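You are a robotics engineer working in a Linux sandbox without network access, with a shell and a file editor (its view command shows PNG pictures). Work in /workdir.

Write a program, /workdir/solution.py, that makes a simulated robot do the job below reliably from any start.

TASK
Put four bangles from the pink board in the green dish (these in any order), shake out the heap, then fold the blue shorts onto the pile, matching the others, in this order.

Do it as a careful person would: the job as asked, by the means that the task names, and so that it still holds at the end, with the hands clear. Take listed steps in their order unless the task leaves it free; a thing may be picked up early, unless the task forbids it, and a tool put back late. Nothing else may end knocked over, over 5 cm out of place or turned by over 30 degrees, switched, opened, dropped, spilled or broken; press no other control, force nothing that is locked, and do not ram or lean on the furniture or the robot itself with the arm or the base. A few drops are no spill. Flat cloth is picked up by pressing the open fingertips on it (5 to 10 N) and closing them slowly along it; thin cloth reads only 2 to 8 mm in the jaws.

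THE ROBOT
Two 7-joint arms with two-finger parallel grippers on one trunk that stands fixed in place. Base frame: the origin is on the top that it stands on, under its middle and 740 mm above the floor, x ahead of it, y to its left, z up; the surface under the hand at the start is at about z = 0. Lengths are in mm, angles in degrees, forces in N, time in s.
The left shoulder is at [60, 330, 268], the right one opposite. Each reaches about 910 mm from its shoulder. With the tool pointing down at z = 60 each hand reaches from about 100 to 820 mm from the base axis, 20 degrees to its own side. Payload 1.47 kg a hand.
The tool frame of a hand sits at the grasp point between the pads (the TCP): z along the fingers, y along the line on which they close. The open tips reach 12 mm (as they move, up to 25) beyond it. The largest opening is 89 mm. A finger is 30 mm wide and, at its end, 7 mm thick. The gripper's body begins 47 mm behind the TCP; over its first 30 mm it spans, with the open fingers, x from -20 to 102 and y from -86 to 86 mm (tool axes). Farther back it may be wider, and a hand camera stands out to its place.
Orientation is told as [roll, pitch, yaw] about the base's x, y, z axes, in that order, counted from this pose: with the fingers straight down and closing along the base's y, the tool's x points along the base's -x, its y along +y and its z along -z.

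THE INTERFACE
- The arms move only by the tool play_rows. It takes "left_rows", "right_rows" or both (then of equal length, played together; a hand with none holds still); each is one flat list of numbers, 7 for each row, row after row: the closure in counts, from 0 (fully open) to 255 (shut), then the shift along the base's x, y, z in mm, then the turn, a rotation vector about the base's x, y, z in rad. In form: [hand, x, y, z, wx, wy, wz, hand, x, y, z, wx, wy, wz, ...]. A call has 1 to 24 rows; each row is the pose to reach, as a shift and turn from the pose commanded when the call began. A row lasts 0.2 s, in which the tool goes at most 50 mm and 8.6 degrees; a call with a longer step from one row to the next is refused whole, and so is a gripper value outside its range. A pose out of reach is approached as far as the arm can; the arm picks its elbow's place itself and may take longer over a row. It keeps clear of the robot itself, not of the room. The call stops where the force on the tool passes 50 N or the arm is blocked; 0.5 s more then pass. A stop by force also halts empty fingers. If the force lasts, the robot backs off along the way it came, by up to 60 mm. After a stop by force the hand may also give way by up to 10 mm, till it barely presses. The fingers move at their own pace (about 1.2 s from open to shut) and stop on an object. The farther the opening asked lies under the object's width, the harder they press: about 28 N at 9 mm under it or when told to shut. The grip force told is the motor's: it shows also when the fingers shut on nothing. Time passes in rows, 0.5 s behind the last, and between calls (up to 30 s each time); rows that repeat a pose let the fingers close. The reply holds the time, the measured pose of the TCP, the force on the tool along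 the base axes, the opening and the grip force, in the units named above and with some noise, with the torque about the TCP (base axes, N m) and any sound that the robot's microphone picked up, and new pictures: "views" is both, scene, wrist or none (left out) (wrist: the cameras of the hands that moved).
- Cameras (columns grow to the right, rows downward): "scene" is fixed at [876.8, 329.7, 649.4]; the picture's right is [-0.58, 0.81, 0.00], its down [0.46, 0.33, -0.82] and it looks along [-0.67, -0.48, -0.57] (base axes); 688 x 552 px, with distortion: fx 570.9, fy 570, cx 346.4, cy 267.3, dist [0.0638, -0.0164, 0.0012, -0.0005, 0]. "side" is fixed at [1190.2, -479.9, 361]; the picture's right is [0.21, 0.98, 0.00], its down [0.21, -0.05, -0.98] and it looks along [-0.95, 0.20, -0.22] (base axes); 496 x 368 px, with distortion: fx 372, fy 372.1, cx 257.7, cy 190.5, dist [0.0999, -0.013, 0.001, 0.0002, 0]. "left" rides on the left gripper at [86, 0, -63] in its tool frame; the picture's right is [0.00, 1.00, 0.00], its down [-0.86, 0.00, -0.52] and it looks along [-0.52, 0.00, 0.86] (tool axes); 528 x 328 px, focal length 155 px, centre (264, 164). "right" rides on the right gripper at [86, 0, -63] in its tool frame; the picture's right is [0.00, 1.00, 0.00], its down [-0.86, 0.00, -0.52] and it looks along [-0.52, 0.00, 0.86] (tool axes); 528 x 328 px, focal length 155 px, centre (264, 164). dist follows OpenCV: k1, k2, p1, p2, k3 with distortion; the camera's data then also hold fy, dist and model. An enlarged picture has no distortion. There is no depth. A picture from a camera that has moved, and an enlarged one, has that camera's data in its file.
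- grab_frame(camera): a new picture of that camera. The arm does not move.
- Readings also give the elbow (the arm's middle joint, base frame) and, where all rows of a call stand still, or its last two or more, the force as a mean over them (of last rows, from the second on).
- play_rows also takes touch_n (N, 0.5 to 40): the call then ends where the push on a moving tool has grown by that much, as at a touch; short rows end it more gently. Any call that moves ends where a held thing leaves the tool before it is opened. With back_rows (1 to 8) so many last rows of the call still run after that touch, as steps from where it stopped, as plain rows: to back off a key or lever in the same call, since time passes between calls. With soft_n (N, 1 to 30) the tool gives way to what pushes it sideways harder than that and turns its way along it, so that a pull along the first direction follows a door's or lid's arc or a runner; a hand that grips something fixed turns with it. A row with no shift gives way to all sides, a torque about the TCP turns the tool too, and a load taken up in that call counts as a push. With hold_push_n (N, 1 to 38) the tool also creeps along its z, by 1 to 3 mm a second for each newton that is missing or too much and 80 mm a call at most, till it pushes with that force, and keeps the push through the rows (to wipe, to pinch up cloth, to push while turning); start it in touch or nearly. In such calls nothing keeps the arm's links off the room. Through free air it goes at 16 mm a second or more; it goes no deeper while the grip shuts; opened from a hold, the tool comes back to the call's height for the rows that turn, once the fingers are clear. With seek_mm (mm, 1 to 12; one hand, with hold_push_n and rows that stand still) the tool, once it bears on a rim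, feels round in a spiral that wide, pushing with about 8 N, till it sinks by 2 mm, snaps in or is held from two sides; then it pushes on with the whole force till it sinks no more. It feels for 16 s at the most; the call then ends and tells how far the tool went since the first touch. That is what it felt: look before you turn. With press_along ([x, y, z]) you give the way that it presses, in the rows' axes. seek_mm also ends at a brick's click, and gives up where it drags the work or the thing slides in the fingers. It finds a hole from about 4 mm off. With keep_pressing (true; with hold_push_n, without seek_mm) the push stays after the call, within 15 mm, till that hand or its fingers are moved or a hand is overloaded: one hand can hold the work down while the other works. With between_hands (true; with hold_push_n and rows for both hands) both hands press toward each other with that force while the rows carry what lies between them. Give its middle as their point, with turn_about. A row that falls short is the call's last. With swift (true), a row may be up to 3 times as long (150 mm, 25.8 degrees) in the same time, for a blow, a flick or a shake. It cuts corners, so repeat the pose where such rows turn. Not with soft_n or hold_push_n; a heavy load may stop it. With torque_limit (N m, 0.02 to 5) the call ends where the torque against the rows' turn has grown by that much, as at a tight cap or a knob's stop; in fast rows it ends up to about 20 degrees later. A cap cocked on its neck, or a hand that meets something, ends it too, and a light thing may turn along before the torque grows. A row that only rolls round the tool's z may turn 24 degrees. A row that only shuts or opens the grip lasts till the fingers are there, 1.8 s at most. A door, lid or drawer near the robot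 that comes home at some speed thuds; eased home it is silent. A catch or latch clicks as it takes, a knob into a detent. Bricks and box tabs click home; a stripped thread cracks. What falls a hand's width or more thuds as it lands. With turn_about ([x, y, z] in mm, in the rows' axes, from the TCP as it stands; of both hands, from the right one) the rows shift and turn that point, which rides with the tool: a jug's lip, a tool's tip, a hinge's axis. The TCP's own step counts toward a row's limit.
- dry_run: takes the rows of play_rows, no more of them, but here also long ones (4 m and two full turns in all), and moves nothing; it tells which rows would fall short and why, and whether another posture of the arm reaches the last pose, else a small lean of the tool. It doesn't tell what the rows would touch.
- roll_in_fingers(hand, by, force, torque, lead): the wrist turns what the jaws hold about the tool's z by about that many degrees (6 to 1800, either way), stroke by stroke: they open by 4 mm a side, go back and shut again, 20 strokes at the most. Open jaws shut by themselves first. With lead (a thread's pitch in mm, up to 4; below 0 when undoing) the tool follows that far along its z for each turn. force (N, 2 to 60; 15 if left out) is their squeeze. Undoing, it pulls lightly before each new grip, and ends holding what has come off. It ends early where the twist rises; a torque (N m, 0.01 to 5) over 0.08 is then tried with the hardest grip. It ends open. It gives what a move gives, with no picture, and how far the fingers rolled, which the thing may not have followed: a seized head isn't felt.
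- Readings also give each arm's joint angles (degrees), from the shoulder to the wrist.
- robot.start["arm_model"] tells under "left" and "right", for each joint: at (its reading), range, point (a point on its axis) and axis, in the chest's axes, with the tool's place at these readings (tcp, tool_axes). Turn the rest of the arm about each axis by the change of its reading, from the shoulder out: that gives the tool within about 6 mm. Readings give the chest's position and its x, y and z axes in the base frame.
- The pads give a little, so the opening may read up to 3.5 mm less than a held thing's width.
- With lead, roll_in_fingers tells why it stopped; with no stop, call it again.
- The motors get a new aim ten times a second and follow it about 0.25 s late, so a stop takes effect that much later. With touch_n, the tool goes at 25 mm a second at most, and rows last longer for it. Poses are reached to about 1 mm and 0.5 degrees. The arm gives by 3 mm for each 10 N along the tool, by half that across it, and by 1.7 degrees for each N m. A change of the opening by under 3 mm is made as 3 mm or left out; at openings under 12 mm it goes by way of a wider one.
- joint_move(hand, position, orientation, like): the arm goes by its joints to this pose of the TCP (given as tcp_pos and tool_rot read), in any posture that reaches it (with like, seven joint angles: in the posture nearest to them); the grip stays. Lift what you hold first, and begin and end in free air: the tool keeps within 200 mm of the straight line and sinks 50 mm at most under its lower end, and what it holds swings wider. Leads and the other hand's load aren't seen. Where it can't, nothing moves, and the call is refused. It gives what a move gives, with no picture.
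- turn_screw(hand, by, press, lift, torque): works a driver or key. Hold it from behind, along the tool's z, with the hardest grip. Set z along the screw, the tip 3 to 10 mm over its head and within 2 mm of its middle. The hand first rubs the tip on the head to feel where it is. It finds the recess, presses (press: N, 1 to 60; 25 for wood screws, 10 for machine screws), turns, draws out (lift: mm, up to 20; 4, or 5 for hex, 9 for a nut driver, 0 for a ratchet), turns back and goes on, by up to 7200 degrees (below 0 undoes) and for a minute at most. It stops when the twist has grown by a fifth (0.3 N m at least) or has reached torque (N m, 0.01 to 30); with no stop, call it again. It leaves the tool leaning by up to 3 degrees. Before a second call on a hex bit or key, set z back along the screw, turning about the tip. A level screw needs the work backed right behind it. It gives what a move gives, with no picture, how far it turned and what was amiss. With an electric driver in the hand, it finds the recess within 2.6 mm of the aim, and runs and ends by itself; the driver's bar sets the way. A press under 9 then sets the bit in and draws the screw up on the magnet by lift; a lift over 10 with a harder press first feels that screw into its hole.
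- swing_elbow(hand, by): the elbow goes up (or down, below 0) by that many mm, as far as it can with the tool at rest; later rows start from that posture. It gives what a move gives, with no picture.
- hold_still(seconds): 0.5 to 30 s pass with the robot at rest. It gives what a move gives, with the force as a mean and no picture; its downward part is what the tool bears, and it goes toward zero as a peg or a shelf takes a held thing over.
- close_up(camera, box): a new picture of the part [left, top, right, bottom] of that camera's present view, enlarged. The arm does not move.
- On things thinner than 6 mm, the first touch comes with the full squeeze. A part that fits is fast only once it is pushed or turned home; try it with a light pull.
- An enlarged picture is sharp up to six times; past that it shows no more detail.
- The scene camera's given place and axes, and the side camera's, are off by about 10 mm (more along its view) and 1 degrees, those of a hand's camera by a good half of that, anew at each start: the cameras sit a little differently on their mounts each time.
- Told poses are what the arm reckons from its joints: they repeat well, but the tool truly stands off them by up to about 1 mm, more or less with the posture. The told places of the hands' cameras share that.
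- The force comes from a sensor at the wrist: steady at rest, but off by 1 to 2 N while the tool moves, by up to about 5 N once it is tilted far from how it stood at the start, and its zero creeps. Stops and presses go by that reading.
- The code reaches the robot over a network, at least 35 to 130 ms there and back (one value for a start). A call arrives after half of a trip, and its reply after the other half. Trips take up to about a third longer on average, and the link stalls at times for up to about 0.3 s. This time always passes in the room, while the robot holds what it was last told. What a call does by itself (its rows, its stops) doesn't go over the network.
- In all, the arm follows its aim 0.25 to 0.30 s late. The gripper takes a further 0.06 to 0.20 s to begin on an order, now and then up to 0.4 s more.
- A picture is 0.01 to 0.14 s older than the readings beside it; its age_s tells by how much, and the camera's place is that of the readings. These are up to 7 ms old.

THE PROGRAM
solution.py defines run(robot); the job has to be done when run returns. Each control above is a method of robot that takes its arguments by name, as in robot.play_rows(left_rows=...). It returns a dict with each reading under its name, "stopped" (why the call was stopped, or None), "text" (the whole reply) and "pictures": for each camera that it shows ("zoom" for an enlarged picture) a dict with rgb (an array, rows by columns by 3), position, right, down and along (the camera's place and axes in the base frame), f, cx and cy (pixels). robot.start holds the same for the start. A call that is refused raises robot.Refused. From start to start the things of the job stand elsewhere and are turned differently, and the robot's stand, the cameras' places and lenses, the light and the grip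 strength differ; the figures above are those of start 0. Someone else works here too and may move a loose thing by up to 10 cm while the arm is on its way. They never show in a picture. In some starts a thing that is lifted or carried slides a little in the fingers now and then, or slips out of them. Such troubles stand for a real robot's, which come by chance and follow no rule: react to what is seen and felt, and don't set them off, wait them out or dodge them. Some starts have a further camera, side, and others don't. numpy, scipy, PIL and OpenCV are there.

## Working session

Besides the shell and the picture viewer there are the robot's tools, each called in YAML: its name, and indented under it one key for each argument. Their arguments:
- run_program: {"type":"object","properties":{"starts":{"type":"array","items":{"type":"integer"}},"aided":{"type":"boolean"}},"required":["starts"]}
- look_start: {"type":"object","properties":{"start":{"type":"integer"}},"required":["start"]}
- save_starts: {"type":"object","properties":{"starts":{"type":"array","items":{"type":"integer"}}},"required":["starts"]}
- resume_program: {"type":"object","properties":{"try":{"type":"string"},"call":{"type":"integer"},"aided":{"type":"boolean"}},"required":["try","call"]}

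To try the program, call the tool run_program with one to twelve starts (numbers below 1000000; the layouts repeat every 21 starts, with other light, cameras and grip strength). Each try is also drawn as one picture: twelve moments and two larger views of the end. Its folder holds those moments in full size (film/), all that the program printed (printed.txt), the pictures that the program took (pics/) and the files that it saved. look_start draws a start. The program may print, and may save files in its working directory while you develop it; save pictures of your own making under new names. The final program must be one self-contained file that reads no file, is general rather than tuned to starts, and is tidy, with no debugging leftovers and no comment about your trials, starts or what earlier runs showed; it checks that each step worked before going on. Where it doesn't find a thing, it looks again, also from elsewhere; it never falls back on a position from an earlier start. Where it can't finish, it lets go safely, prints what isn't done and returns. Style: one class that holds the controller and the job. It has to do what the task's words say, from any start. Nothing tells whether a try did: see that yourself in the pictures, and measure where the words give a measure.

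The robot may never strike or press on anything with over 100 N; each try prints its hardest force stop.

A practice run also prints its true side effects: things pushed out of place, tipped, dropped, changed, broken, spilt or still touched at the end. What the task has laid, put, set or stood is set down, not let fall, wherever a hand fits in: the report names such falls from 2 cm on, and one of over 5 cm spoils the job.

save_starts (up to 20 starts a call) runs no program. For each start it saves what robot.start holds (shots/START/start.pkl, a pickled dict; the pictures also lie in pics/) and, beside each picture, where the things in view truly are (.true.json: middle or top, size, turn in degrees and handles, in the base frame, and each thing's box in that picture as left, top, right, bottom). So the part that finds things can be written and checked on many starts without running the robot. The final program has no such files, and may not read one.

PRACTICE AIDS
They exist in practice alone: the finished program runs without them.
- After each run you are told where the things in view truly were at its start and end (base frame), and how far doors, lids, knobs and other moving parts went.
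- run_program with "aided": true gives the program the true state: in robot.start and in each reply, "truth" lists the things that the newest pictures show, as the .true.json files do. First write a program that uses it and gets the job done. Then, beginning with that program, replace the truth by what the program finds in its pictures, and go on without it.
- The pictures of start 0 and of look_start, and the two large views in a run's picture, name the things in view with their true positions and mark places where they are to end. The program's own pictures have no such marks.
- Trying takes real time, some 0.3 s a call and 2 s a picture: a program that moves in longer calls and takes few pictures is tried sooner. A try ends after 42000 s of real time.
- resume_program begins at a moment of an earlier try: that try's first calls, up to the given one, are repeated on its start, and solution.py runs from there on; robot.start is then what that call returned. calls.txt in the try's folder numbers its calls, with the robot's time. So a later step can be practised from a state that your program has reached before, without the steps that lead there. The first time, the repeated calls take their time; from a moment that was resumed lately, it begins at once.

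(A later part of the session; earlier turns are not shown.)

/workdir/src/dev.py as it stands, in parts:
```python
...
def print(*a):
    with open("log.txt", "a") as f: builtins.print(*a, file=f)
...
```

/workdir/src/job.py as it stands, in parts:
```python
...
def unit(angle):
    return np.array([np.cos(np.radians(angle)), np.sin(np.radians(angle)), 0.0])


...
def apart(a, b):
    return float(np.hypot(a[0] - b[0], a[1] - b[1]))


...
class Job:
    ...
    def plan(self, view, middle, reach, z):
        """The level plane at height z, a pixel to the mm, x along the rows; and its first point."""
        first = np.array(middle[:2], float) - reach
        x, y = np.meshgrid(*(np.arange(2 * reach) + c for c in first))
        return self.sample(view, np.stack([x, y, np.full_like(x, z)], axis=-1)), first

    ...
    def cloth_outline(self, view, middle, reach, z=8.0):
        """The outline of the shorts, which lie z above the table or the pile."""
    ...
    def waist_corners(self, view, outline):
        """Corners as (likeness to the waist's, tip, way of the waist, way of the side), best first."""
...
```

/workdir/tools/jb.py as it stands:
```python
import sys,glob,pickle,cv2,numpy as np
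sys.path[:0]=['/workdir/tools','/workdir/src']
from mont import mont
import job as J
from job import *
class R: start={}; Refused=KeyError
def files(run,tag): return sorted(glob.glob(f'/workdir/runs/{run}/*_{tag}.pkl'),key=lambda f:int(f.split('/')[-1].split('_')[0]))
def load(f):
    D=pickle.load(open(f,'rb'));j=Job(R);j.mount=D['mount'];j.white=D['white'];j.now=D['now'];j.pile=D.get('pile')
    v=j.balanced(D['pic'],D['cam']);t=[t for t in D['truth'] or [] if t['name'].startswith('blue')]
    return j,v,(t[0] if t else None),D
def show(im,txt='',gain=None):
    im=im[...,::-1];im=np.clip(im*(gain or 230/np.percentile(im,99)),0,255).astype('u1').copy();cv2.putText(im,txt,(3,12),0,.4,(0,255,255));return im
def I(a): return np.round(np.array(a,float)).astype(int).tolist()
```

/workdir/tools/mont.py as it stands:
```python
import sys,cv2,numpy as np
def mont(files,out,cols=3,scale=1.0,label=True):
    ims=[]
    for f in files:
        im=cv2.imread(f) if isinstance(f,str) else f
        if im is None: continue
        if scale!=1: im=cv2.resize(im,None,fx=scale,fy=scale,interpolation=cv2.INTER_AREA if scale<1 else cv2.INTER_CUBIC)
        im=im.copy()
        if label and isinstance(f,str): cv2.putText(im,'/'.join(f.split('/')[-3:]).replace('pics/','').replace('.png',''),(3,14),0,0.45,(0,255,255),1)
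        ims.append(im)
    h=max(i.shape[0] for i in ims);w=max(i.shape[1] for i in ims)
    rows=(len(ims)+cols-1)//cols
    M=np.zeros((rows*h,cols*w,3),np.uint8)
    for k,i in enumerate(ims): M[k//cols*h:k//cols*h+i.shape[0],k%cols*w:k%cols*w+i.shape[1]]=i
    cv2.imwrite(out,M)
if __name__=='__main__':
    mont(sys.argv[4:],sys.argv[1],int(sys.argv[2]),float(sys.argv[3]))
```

```bash
cd /workdir; grep -v '^  shut\|^  opening\|jaws\|corners' runs/062_start47/log.txt | cut -c1-230 | sed -n 14,75p
```

```text
store_bangles #93 t=117 | l p[330, 330, 380] f[0, 0, 0] g88.8/0 q[14, -40, -9, 125, -5, 94, -113] | r p[435, 124, 170] f[0, 0, 0] g88.5/0 q[31, 18, 21, 110, -10, 40, 6]
  joint_move right [31, 18, 21, 110, -10, 40, 6] -> [-73, -29, -7, 114, 11, 92, -78] None
pick_corner #106 t=134 | l p[330, 330, 380] f[0, 0, 0] g88.8/0 q[14, -40, -9, 125, -5, 94, -113] | r p[94, -701, 29] f[1, 0, 6] g8.0/19 q[-80, 6, -5, 149, 2, 25, -14]
lift #108 t=139 | l p[330, 330, 380] f[0, 0, 0] g88.8/0 q[14, -40, -9, 125, -5, 94, -113] | r p[161, -748, 620] f[0, 0, -3] g7.5/18 q[-74, -9, -2, 67, 0, 97, -4]
  W2 [339, -379, 301] true None
take_free_corner #139 t=219 | l p[391, -345, 316] f[3, 2, 1] g4.0/6 q[41, 33, 21, 101, 155, 60, -173] | r p[420, -418, 630] f[0, 0, -3] g7.5/17 q[-71, -21, 29, 71, 28, 106, 88]
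stretch_and_shake #144 t=228 | l p[419, -282, 529] f[2, -4, -1] g4.0/7 q[46, 25, 9, 56, 28, 60, -43] | r p[420, -601, 530] f[0, 4, -1] g6.8/14 q[-54, -21, 10, 99, 11, 74, -44]
  joint_move left [102, -5, -30, 138, -7, 29, -12] -> [35, -24, 0, 132, 0, 73, 5] None
lay_open #150 t=243 | l p[350, 130, 280] f[0, 0, 0] g88.8/0 q[35, -24, 0, 132, 0, 73, 5] | r p[237, -509, 192] f[0, 0, 0] g50.0/0 q[-66, -33, 24, 150, 5, 74, -47]
  joint_move right [-66, -33, 24, 150, 5, 74, -47] -> [-2, -50, 0, 129, 0, 87, -2] None
  open ([175, -338, 0], -2, [[178, 199], [273, 289]])
  joint_move right [-2, -50, -1, 128, 0, 88, -3] -> [14, 16, -17, 115, 6, 50, -4] None
  gap 48 [575, -349, 0]
close_gap #161 t=259 | l p[350, 130, 280] f[0, 0, 0] g88.8/0 q[35, -24, 0, 132, 0, 73, 5] | r p[571, -349, 65] f[0, 0, 0] g35.5/0 q[12, 22, -15, 118, 9, 41, -6]
  joint_move right [13, 14, -16, 114, 5, 52, -4] -> [-49, -9, -2, 123, 0, 66, -48] None
  joint_move left [-23, 21, 87, 134, -10, 20, 63] -> [35, -24, 0, 132, 0, 72, 5] None
halve #180 t=308 | l p[351, 130, 279] f[0, 0, 0] g88.8/0 q[35, -24, 0, 132, 0, 72, 5] | r p[578, -451, 263] f[0, -1, 0] g29.5/0 q[-49, 22, 25, 90, 28, 84, -26]
  joint_move right [-49, 22, 25, 90, 28, 84, -26] -> [-9, -52, -1, 136, 2, 82, -10] None
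  halved ([464, -411, 0], [-3, 246, 260])
  joint_move right [-9, -52, -1, 136, 2, 82, -10] -> [-14, -7, 6, 144, 1, 43, 84] None
slide #191 t=325 | l p[351, 130, 279] f[0, 0, 0] g88.8/0 q[35, -24, 0, 132, 0, 72, 5] | r p[415, -501, 121] f[0, 0, 0] g88.8/0 q[-24, -5, -2, 142, 0, 43, 64]
  halved ([445, -515, 0], [-8, 254, 270])
slide_aside #194 t=328 | l p[351, 130, 279] f[0, 0, 0] g88.8/0 q[35, -24, 0, 132, 0, 72, 5] | r p[323, -370, 380] f[0, 0, 0] g88.8/0 q[0, -53, -5, 136, -4, 82, -4]
  joint_move right [0, -53, -5, 136, -4, 82, -4] -> [72, -13, 7, 107, -12, 83, 80] None
  joint_move right [32, -22, -55, 141, -22, 54, 97] -> [-27, -13, 3, 142, 0, 50, 79] None
fold_onto_pile #213 t=373 | l p[329, 330, 380] f[0, 0, 0] g88.8/0 q[28, -42, -16, 126, -11, 95, -106] | r p[406, -23, 211] f[-1, 0, 0] g36.0/0 q[5, 44, 34, 74, 12, 112, 133]
  joint_move right [5, 44, 34, 74, 12, 112, 133] -> [73, -13, 6, 107, -12, 83, 80] None
  folded [-1, -6, -4, -28] pile [383, -63, 38] 1.8
fold_once #218 t=377 | l p[330, 329, 380] f[0, 0, 0] g88.8/0 q[28, -42, -16, 125, -11, 95, -106] | r p[190, 74, 380] f[0, -1, 0] g88.8/0 q[73, -13, 6, 107, -12, 83, 80]
with the shorts: the fold does not match the pile
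put_down #222 t=382 | l p[330, 329, 380] f[0, 0, 0] g50.0/0 q[28, -42, -16, 125, -11, 95, -106] | r p[190, 74, 380] f[0, -1, 0] g50.0/0 q[73, -13, 6, 107, -12, 83, 80]
  joint_move right [78, -95, -6, 103, -63, 158, 16] -> [-18, -46, 0, 126, 4, 86, -18] None
  joint_move right [-18, -46, 0, 127, 4, 86, -18] -> [81, -32, 0, 136, -14, 75, 85] None
pick_corner #231 t=394 | l p[330, 329, 380] f[0, 0, 0] g50.0/0 q[28, -42, -16, 125, -11, 95, -106] | r p[162, -19, 300] f[0, 0, 0] g88.8/0 q[81, -32, 0, 136, -14, 75, 85]
  joint_move right [81, -32, 0, 136, -14, 75, 85] -> [-73, -30, -7, 114, 11, 92, -78] None
  joint_move right [-66, -54, 22, 125, 28, 96, -46] -> [81, -33, 0, 136, -14, 75, 85] None
pick_corner #240 t=408 | l p[330, 329, 380] f[0, 0, 0] g50.0/0 q[28, -42, -16, 125, -11, 95, -106] | r p[162, -20, 301] f[0, 0, 0] g88.8/0 q[81, -33, 0, 136, -14, 75, 85]
  joint_move right [81, -33, 0, 136, -14, 75, 85] -> [65, -3, 1, 122, 0, 61, 30] None
pick_anywhere #246 t=420 | l p[330, 329, 380] f[0, 0, 0] g50.0/0 q[28, -42, -16, 125, -11, 95, -106] | r p[239, 81, 78] f[0, -2, 8] g2.8/28 q[64, 10, 3, 133, -1, 37, 30]
lift #248 t=425 | l p[330, 329, 380] f[0, 0, 0] g50.0/0 q[28, -42, -16, 125, -11, 95, -106] | r p[228, 67, 663] f[0, -1, -3] g2.8/28 q[62, 5, 6, 40, -1, 111, 31]
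  STOP stopped in row 20 (right hand): the arm was blocked; the commanded pose is now the measured one
put_down #253 t=436 | l p[330, 329, 380] f[0, 0, 0] g50.0/0 q[28, -42, -16, 125, -11, 95, -106] | r p[54, -639, 141] f[0, -1, 0] g2.8/28 q[-9, -95, -67, 150, -70, 101, 37]
fold_once #253 t=436 | l p[330, 329, 380] f[0, 0, 0] g50.0/0 q[28, -42, -16, 125, -11, 95, -106] | r p[54, -639, 141] f[0, -1, 0] g2.8/28 q[-9, -95, -67, 150, -70, 101, 37]
with the shorts: stopped in row 20 (right hand): the arm was blocked; the commanded pose is now the measured one
  STOP stopped in row 21 (right hand): the arm was blocked (forearm on something outside); the commanded pose is now the measur
put_down #258 t=452 | l p[330, 329, 380] f[0, 0, 0] g50.0/0 q[28, -42, -16, 125, -11, 95, -106] | r p[8, -667, 73] f[0, 0, 0] g2.8/28 q[-14, -80, -82, 147, -76, 85, 31]
with the shorts: stopped in row 21 (right hand): the arm was blocked (forearm on something outside); the commanded pose is now the measured one
put_down #262 t=456 | l p[330, 329, 380] f[0, 0, 0] g50.0/0 q[28, -42, -16, 125, -11, 95, -106] | r p[9, -667, 200] f[0, -1, 0] g49.5/0 q[-13, -76, -62, 139, -58, 96, 29]
  joint_move right [-13, -76, -62, 139, -58, 96, 29] -> [-73, -30, -6, 114, 10, 92, -78] None
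pick_corner #268 t=462 | l p[330, 329, 380] f[0, 0, 0] g50.0/0 q[28, -42, -16, 125, -11, 95, -106] | r p[142, -577, 441] f[0, -1, 0] g88.5/0 q[-74, -40, -6, 117, 10, 100, -77]
  joint_move right [-74, -40, -6, 117, 10, 100, -77] -> [-71, -30, -7, 114, 10, 92, -78] None
pick_corner #274 t=467 | l p[330, 329, 380] f[0, 0, 0] g50.0/0 q[28, -42, -16, 125, -11, 95, -106] | r p[142, -577, 441] f[0, -1, 0] g88.5/0 q[-74, -40, -6, 117, 10, 100, -77]
  joint_move right [-74, -40, -6, 117, 10, 100, -77] -> [-28, -14, 2, 133, 1, 61, 30] None
pick_anywhere #280 t=480 | l p[330, 329, 380] f[0, 0, 0] g50.0/0 q[28, -42, -16, 125, -11, 95, -106] | r p[412, -501, 38] f[-3, -1, 6] g8.0/18 q[-27, 7, 2, 146, -1, 27, 31]
lift #282 t=486 | l p[330, 329, 380] f[0, 0, 0] g50.0/0 q[28, -42, -16, 125, -11, 95, -106] | r p[247, -626, 620] f[0, 0, -3] g4.8/28 q[-34, -24, -13, 79, -10, 99, 6]
put_down #289 t=500 | l p[330, 329, 380] f[0, 0, 0] g50.0/0 q[28, -42, -16, 125, -11, 95, -106] | r p[-10, -679, 200] f[0, -1, 0] g50.0/0 q[-49, -31, -48, 141, -26, 63, 0]
  joint_move right [-49, -31, -48, 141, -26, 63, 0] -> [-73, -30, -6, 114, 11, 92, -78] None
pick_corner #295 t=505 | l p[330, 329, 380] f[0, 0, 0] g50.0/0 q[28, -42, -16, 125, -11, 95, -106] | r p[128, -589, 440] f[0, -1, 0] g88.8/0 q[-73, -38, -9, 116, 8, 99, -79]
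  joint_move right [-73, -38, -9, 116, 8, 99, -79] -> [-73, -29, -6, 114, 10, 92, -78] None
pick_corner #301 t=509 | l p[330, 329, 380] f[0, 0, 0] g50.0/0 q[28, -42, -16, 125, -11, 95, -106] | r p[127, -588, 440] f[0, -1, 0] g88.8/0 q[-73, -39, -9, 116, 8, 99, -78]
  joint_move right [-73, -39, -9, 116, 8, 99, -78] -> [-27, -18, 4, 136, 1, 61, 29] None
pick_anywhere #307 t=527 | l p[330, 329, 380] f[0, 0, 0] g50.0/0 q[28, -42, -16, 125, -11, 95, -106] | r p[407, -477, 29] f[0, 0, 8] g7.2/19 q[-26, 6, 3, 149, -1, 24, 31]
```

```bash
cd /workdir; ls runs/047_start23 | head -40; cat > tmp/g1.py <<'E'
import sys;sys.path[:0]=['/workdir/tools']
from jb import *
for R in sorted(glob.glob('runs/047_start*')):
    for f in files(R[5:],'toss'):
        j,v,t,D=load(f)
        if v['focal']<170 or t is None: continue
        o=j.cloth_outline(v,(300,-450),560)
        if o is None: continue
        C=np.array(t['own_corners'])
        c=j.waist_corners(v,o)
        d=[int(np.min(np.linalg.norm(o[:,:2]-x[:2],axis=1))) for x in C]
        print(R[-2:],f.split('/')[-1][:3],'on outline',d,[(round(float(s),1),'HHWW'[int(np.argmin([apart(tip,x) for x in C]))]+str(int(min(apart(tip,x) for x in C)))) for s,tip,_,_ in c[:5]])
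E
python3 tmp/g1.py
```

```text
01_.pkl
02_survey.pkl
03_survey.pkl
04_survey.pkl
05_survey.pkl
06_survey.pkl
07_toss.pkl
08_toss.pkl
09_toss.pkl
10_toss.pkl
11_toss.pkl
12_toss.pkl
13_toss.pkl
14_toss.pkl
15_toss.pkl
16_toss.pkl
17_toss.pkl
18_toss.pkl
19_toss.pkl
20_toss.pkl
21_toss.pkl
22_toss.pkl
23_toss.pkl
24_toss.pkl
calls.txt
film.png
log.txt
printed.txt
solution.py
23 09_ on outline [33, 46, 76, 5] [(1.9, 'W8'), (-0.6, 'W110'), (-2.8, 'H78'), (-3.3, 'H80'), (-3.4, 'W104')]
23 12_ on outline [77, 3, 67, 34] [(0.7, 'W57'), (0.6, 'W96'), (0.5, 'W95'), (0.3, 'W192'), (0.1, 'W190')]
23 15_ on outline [65, 4, 15, 50] [(1.0, 'W27'), (0.6, 'H36'), (0.6, 'H221'), (0.6, 'H220'), (-0.8, 'H36')]
23 18_ on outline [30, 1, 0, 41] [(-0.5, 'W56'), (-1.0, 'H102'), (-1.5, 'W7'), (-2.1, 'W60'), (-2.2, 'W13')]
23 21_ on outline [21, 33, 17, 3] [(1.4, 'W24'), (0.5, 'W24'), (0.2, 'W87'), (-0.2, 'W79'), (-0.7, 'H49')]
23 24_ on outline [14, 14, 36, 50] [(0.6, 'H31'), (-0.1, 'H104'), (-0.1, 'H35'), (-0.5, 'H100'), (-0.7, 'H108')]
24 09_ on outline [33, 45, 76, 4] [(2.1, 'W8'), (-0.9, 'W109'), (-2.0, 'H79'), (-2.9, 'H80'), (-3.2, 'W19')]
24 12_ on outline [39, 57, 26, 69] [(-0.1, 'H91'), (-0.5, 'H87'), (-1.0, 'W99'), (-1.1, 'H165'), (-1.5, 'W96')]
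24 15_ on outline [57, 82, 55, 25] [(0.8, 'H155'), (0.3, 'H153'), (-1.2, 'H146'), (-1.3, 'H146'), (-4.4, 'H94')]
24 18_ on outline [9, 25, 2, 57] [(-1.9, 'W83'), (-3.8, 'W87'), (-4.5, 'W139'), (-4.5, 'W139')]
24 21_ on outline [2, 17, 43, 14] [(-2.8, 'W47')]
24 24_ on outline [42, 22, 42, 21] [(-1.1, 'H96'), (-1.1, 'W49'), (-1.8, 'H94'), (-2.4, 'W38')]
26 09_ on outline [35, 32, 68, 5] [(1.6, 'W8'), (-0.9, 'W106'), (-2.3, 'H97'), (-2.4, 'W14'), (-4.4, 'W105')]
26 12_ on outline [7, 2, 64, 64] [(1.0, 'W95'), (0.1, 'H17'), (-0.8, 'H146'), (-1.3, 'H138'), (-2.4, 'H18')]
26 15_ on outline [51, 75, 2, 73] [(-0.5, 'H184'), (-1.0, 'H181')]
26 18_ on outline [19, 85, 45, 5] [(-4.3, 'H134'), (-7.7, 'H131')]
26 21_ on outline [32, 70, 1, 1] [(-1.9, 'W6'), (-2.7, 'W6'), (-4.0, 'W11'), (-4.6, 'H124'), (-4.7, 'H133')]
26 24_ on outline [30, 14, 9, 2] [(-1.5, 'W73'), (-1.7, 'H72'), (-2.7, 'H51'), (-2.8, 'H104'), (-3.2, 'H47')]
28 09_ on outline [35, 45, 72, 3] [(1.8, 'W7'), (-0.7, 'W109'), (-2.9, 'W105'), (-3.4, 'W19')]
28 12_ on outline [26, 5, 64, 33] [(1.8, 'H34'), (1.0, 'W106'), (-0.1, 'W127'), (-0.8, 'W151'), (-1.6, 'W129')]
28 15_ on outline [3, 31, 3, 89] [(1.2, 'H206'), (0.6, 'H206'), (-5.0, 'H37'), (-5.9, 'H39')]
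28 18_ on outline [3, 35, 29, 15] [(-0.3, 'W57'), (-1.1, 'W58'), (-1.4, 'H175'), (-1.4, 'W119'), (-1.8, 'H132')]
28 21_ on outline [2, 68, 1, 49] [(0.8, 'W8'), (-0.0, 'W66'), (-0.7, 'W3'), (-1.8, 'H11'), (-2.0, 'H15')]
28 24_ on outline [17, 9, 50, 91] [(0.5, 'H116'), (-1.2, 'H121'), (-3.5, 'H44'), (-5.4, 'H45')]
29 09_ on outline [35, 42, 72, 7] [(2.0, 'W10'), (0.3, 'W106'), (-2.5, 'W101'), (-3.0, 'H97'), (-3.3, 'H94')]
29 12_ on outline [21, 4, 53, 48] [(-1.5, 'W117'), (-2.2, 'H12'), (-2.2, 'W81'), (-2.2, 'W94'), (-2.3, 'H159')]
29 15_ on outline [84, 4, 10, 40] [(1.7, 'W44'), (0.6, 'W43'), (0.2, 'H9'), (-0.1, 'H12'), (-1.1, 'H125')]
29 18_ on outline [29, 80, 11, 48] [(1.0, 'H46'), (0.1, 'W133'), (-0.5, 'H140'), (-1.0, 'H41'), (-1.2, 'W131')]
29 21_ on outline [38, 26, 36, 2] [(0.0, 'H55'), (-1.0, 'H40'), (-1.3, 'W133'), (-1.5, 'H49'), (-2.2, 'H48')]
29 24_ on outline [1, 47, 55, 97] [(0.3, 'W145'), (0.2, 'H144'), (0.1, 'H145'), (-0.1, 'W114'), (-0.4, 'W144')]
30 09_ on outline [34, 45, 74, 6] [(1.9, 'W10'), (0.0, 'W107'), (-0.6, 'H63'), (-3.1, 'W102'), (-3.2, 'W18')]
30 12_ on outline [94, 2, 61, 82] [(1.5, 'W108'), (1.0, 'H17'), (0.7, 'W84'), (0.7, 'W198'), (0.6, 'W85')]
30 15_ on outline [88, 0, 9, 25] [(1.2, 'W36'), (0.9, 'W36'), (0.6, 'H30'), (-0.1, 'W16'), (-0.3, 'H36')]
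30 18_ on outline [3, 25, 0, 26] [(0.9, 'W121'), (0.7, 'W123'), (-0.2, 'W55'), (-0.2, 'W54'), (-0.6, 'W57')]
30 21_ on outline [14, 77, 0, 52] [(1.2, 'W145'), (-0.8, 'W149'), (-2.7, 'W84'), (-3.8, 'W82')]
30 24_ on outline [49, 2, 58, 80] [(0.7, 'H26'), (0.2, 'H126'), (0.2, 'H119'), (-0.3, 'W131'), (-1.5, 'W125')]
```

```bash
cd /workdir; cat tmp/f4.py; python3 tmp/f4.py 062 39 40 44 45 48 49 50 53; grep -h "folded \[" runs/052_*/log.txt runs/062_*/log.txt | cut -c1-60 | tr '\n' ';'; python3 - <<'E'
import json,glob
T=json.load(open(glob.glob('/workdir/shots/0/pics/*scene*.true.json')[0]))
for t in T['things']:
    if 'shorts' in t['name']: print(t)
E
```

```text
import sys;sys.path[:0]=['/workdir/tools']
from jb import *
import os
# finals from above (rectified) and the scene crop
out=[]
R=sys.argv[1]
for s in sys.argv[2:]:
    fs=sorted(glob.glob(f'runs/{R}_start{s}/*.pkl'),key=lambda f:int(f.split('/')[-1].split('_')[0]))
    j,v,t,D=load(fs[-2]);c,a=j.pile;m=c-140*unit(a)+160*unit(a+90)
    im,_=j.plan(v,m,190,60);im=show(im,str(s))
    P=pickle.load(open(fs[-1],'rb'))['pic'];q=np.array([P[k] for k in('right','down','along')])@(at(m,50)-P['position']);p=q[:2]/q[2]*P['f']+[P['cx'],P['cy']];h=P['f']*210/q[2]
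    M=np.array([[190/h,0,190-p[0]*190/h],[0,190/h,125-p[1]*190/h]]);sc=cv2.warpAffine(P['rgb'][...,::-1].copy(),M,(380,250),flags=cv2.INTER_CUBIC)
    out.append(np.vstack([im,sc]))
mont(out,'tmp/a.png',4)
  folded [2, 6, -2, -1] pile [375, -132, 38] -2.8;  folded [8, 7, -2, -7] pile [370, -76, 38] 0.8;  folded [12, 4, 1, -13] pile [383, -65, 38] 5.0;  folded [10, 3, -2, -1] pile [392, -70, 38] 4.3;  folded [11, 2, -3, -11] pile [397, -112, 38] -0.1;  folded [11, 3, 0, -14] pile [380, -192, 38] 4.5;  folded [8, 3, 5, -9] pile [389, -224, 38] -0.6;  folded [4, 2, -4, -7] pile [390, -101, 38] 7.8;  folded [11, 6, -2, -6] pile [382, -201, 38] 1.3;  folded [1, 8, 6, -16] pile [386, -65, 38] 5.9;  folded [5, 9, 11, -11] pile [387, -145, 38] 2.3;  folded [-2, -5, 2, -20] pile [397, -218, 38] 0.3;  folded [2, 7, 1, -16] pile [387, -127, 38] 0.7;  folded [3, 2, 0, -13] pile [391, -239, 38] 1.6;  folded [8, 13, 1, -16] pile [373, -112, 38] -2.7;  folded [-1, -6, -4, -28] pile [383, -63, 38] 1.8;  folded [1, -13, 5, -18] pile [383, -63, 38] 1.8;  folded [1, -7, -4, -9] pile [392, -70, 38] 4.6;  folded [7, -11, -4, -8] pile [373, -91, 38] -1.4;  folded [10, -2, -1, -14] pile [387, -160, 38] 7.2;  folded [1, 0, 7, -21] pile [384, -85, 38] 5.3;  folded [5, 2, 1, -7] pile [379, -194, 38] 4.4;  folded [1, -5, -4, -13] pile [390, -101, 38] 7.8;  folded [2, -3, 1, -9] pile [359, -204, 38] -2.7;{'name': 'blue denim shorts', 'centre': [187.0, -687.0, 33.0], 'corners': [[340.0, -646.0, 15.0], [138.0, -562.0, 5.0], [26.0, -744.0, 4.0], [280.0, -796.0, 6.0]], 'top_z': 113.0, 'own_corners': [[115.0, -749.0, 1.0], [232.0, -732.0, 1.0], [238.0, -666.0, 3.0], [64.0, -624.0, 6.0]], 'lies_open': 0.24, 'neck': [225.0, -589.0, 1.0], 'box': [99, 172, 224, 259]}
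{'name': 'folded cream shorts', 'centre': [245.0, 32.0, 34.0], 'size': [319.0, 280.0, 19.0], 'yaw': 88.0, 'tilt': 0, 'foot_top_z': [25.0, 43.0], 'box': [301, 280, 533, 451]}
{'name': 'folded black shorts', 'centre': [253.0, 29.0, 15.0], 'size': [319.0, 280.0, 19.0], 'yaw': 85.0, 'tilt': 0, 'foot_top_z': [4.0, 26.0], 'box': [302, 326, 528, 455]}
```

View /workdir/tmp/a.png

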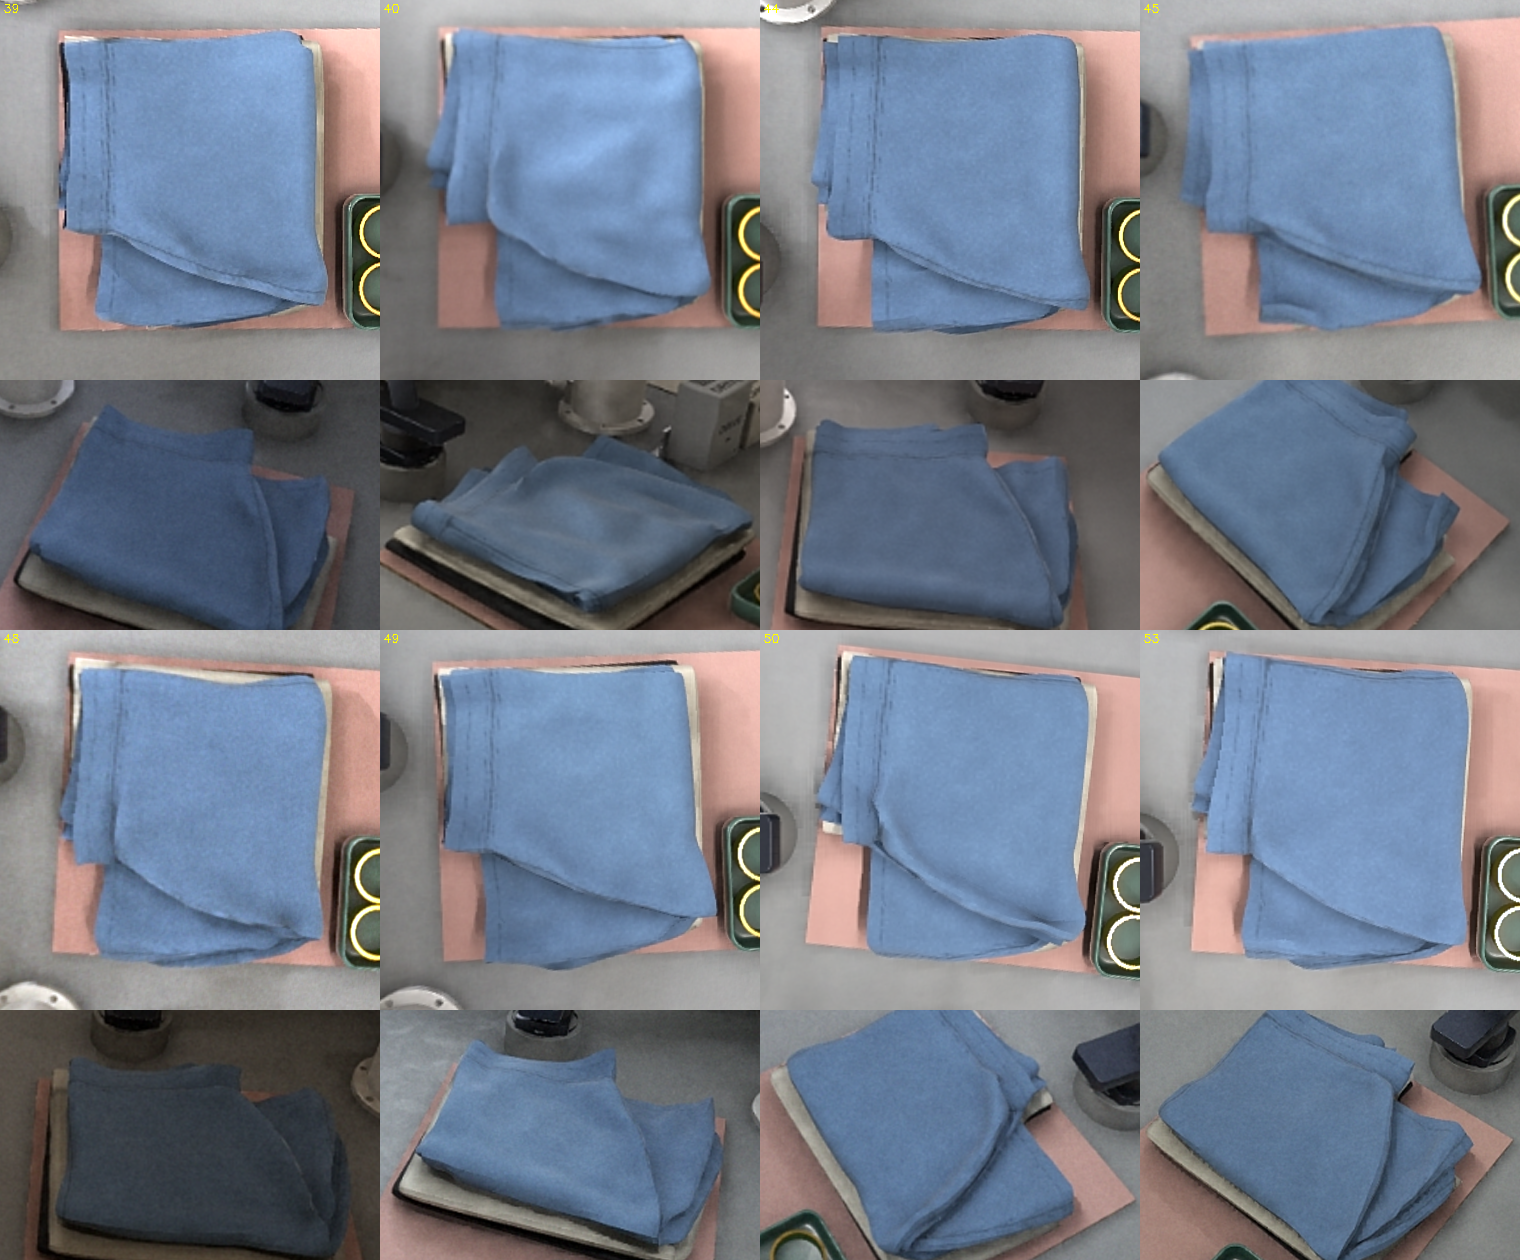

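```bash
cd /workdir; cat tmp/t5.py; cat tmp/f9.py; cat > tmp/g2.py <<'E'
import sys;sys.path[:0]=['/workdir/tools']
from jb import *
out=[]
R=sys.argv[1]
for s in sys.argv[2:]:
    fs=sorted(glob.glob(f'runs/{R}_start{s}/*.pkl'),key=lambda f:int(f.split('/')[-1].split('_')[0]))
    row=[]
    op=[f for f in fs if f.endswith('fold_once.pkl')];sl=[f for f in fs if f.endswith('slide_aside.pkl')]
    j,v,t,D=load(op[1]);im,_=j.plan(v,(420,-340),310,5);row.append(cv2.resize(show(im,s),(380,380),interpolation=cv2.INTER_AREA))
    j,v,t,D=load(sl[-1]);im,_=j.plan(v,(390,-390),260,12);row.append(cv2.resize(show(im,s),(380,380),interpolation=cv2.INTER_AREA))
    j,v,t,D=load(op[3]);c,a=j.pile;m=c-140*unit(a)+160*unit(a+90);im,_=j.plan(v,m,190,43);row.append(show(im,s))
    j,v,t,D=load(fs[-2]);im,_=j.plan(v,m,190,60);row.append(show(im,s))
    out+=row
mont(out,'tmp/a.png',4)
E
ls runs/062_start40 | grep pkl | tail -14; python3 tmp/g2.py 062 39 40 45 53
```

```text
import sys,re,glob,numpy as np
for run in sys.argv[1:]:
  for d in sorted(glob.glob(f'/workdir/runs/{run}*'),key=lambda d:int(d.split('start')[1])):
    out=[]
    for l in open(d+'/log.txt'):
        m=re.match(r'\s+(\w+) own (\[\[.*?\]\]) neck (\[.*?\]) open \S+ top (\d+)',l)
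        if m and m[1] in('halved','carry','end'):
            o=np.array(eval(m[2]));out.append((m[1],(o[3]-o[2]).tolist(),int(o[2][2]),int(m[4])))
    if out and out[-1][0]=='end':
        k=[i for i,o in enumerate(out) if o[0]=='halved']
        print(d.split('/')[-1].replace('start',''),*['%s %s z%d'%(o[0][0],str(o[1]).replace(' ',''),o[2]) for o in out[k[0] if k else 0:]],'top',out[-1][3])
import sys;sys.path[:0]=['/workdir/tools']
from jb import *
import re
out=[]
for d in sorted(sum((glob.glob(f'runs/{r}_start*') for r in sys.argv[1:]),[])):
    R=d.split('/')[-1];L=open(d+'/log.txt').read()
    if 'halved (' not in L: continue
    seg=L[L.index('  open ('):L.index('\nhalve #')]
    g=re.findall(r'shut #\d+ t=\d+ \| ([lr]) .*? g([\d.]+)/',seg);gl=[x[1] for x in g if x[0]=='l'];gr=[x[1] for x in g if x[0]=='r']
    op=re.search(r'open \((.*)\)',seg).group(1);gap=re.search(r'gap (\d+)',seg).group(1)
    hv=re.findall(r'halved \(\[.*?\], (\[.*?\])',L)[:2];fo=re.search(r'folded (\[.*?\])',L)
    print(R[:3],R[9:],op,'gap',gap,gl,gr,*hv,fo and sum(eval(fo.group(1))[2:]))
    fs=[f for f in files(R,'slide_aside')]
    j,v,t,D=load(fs[1]);im,_=j.plan(v,(420,-290),270,15);im=show(im[90:450],R[:3]+R[8:]+' '+gr[-1]+' '+hv[0]);out.append(cv2.resize(im,None,fx=.6,fy=.6,interpolation=cv2.INTER_AREA))
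mont(out,'tmp/a.png',5)
30_take_free_corner.pkl
31_take_free_corner.pkl
32_take_free_corner.pkl
33_fold_once.pkl
34_fold_once.pkl
35_slide_aside.pkl
36_slide_aside.pkl
37_slide_aside.pkl
38_slide_aside.pkl
39_fold_once.pkl
40_fold_once.pkl
41_fold_once.pkl
42_fold_once.pkl
43_fold_once.pkl
```

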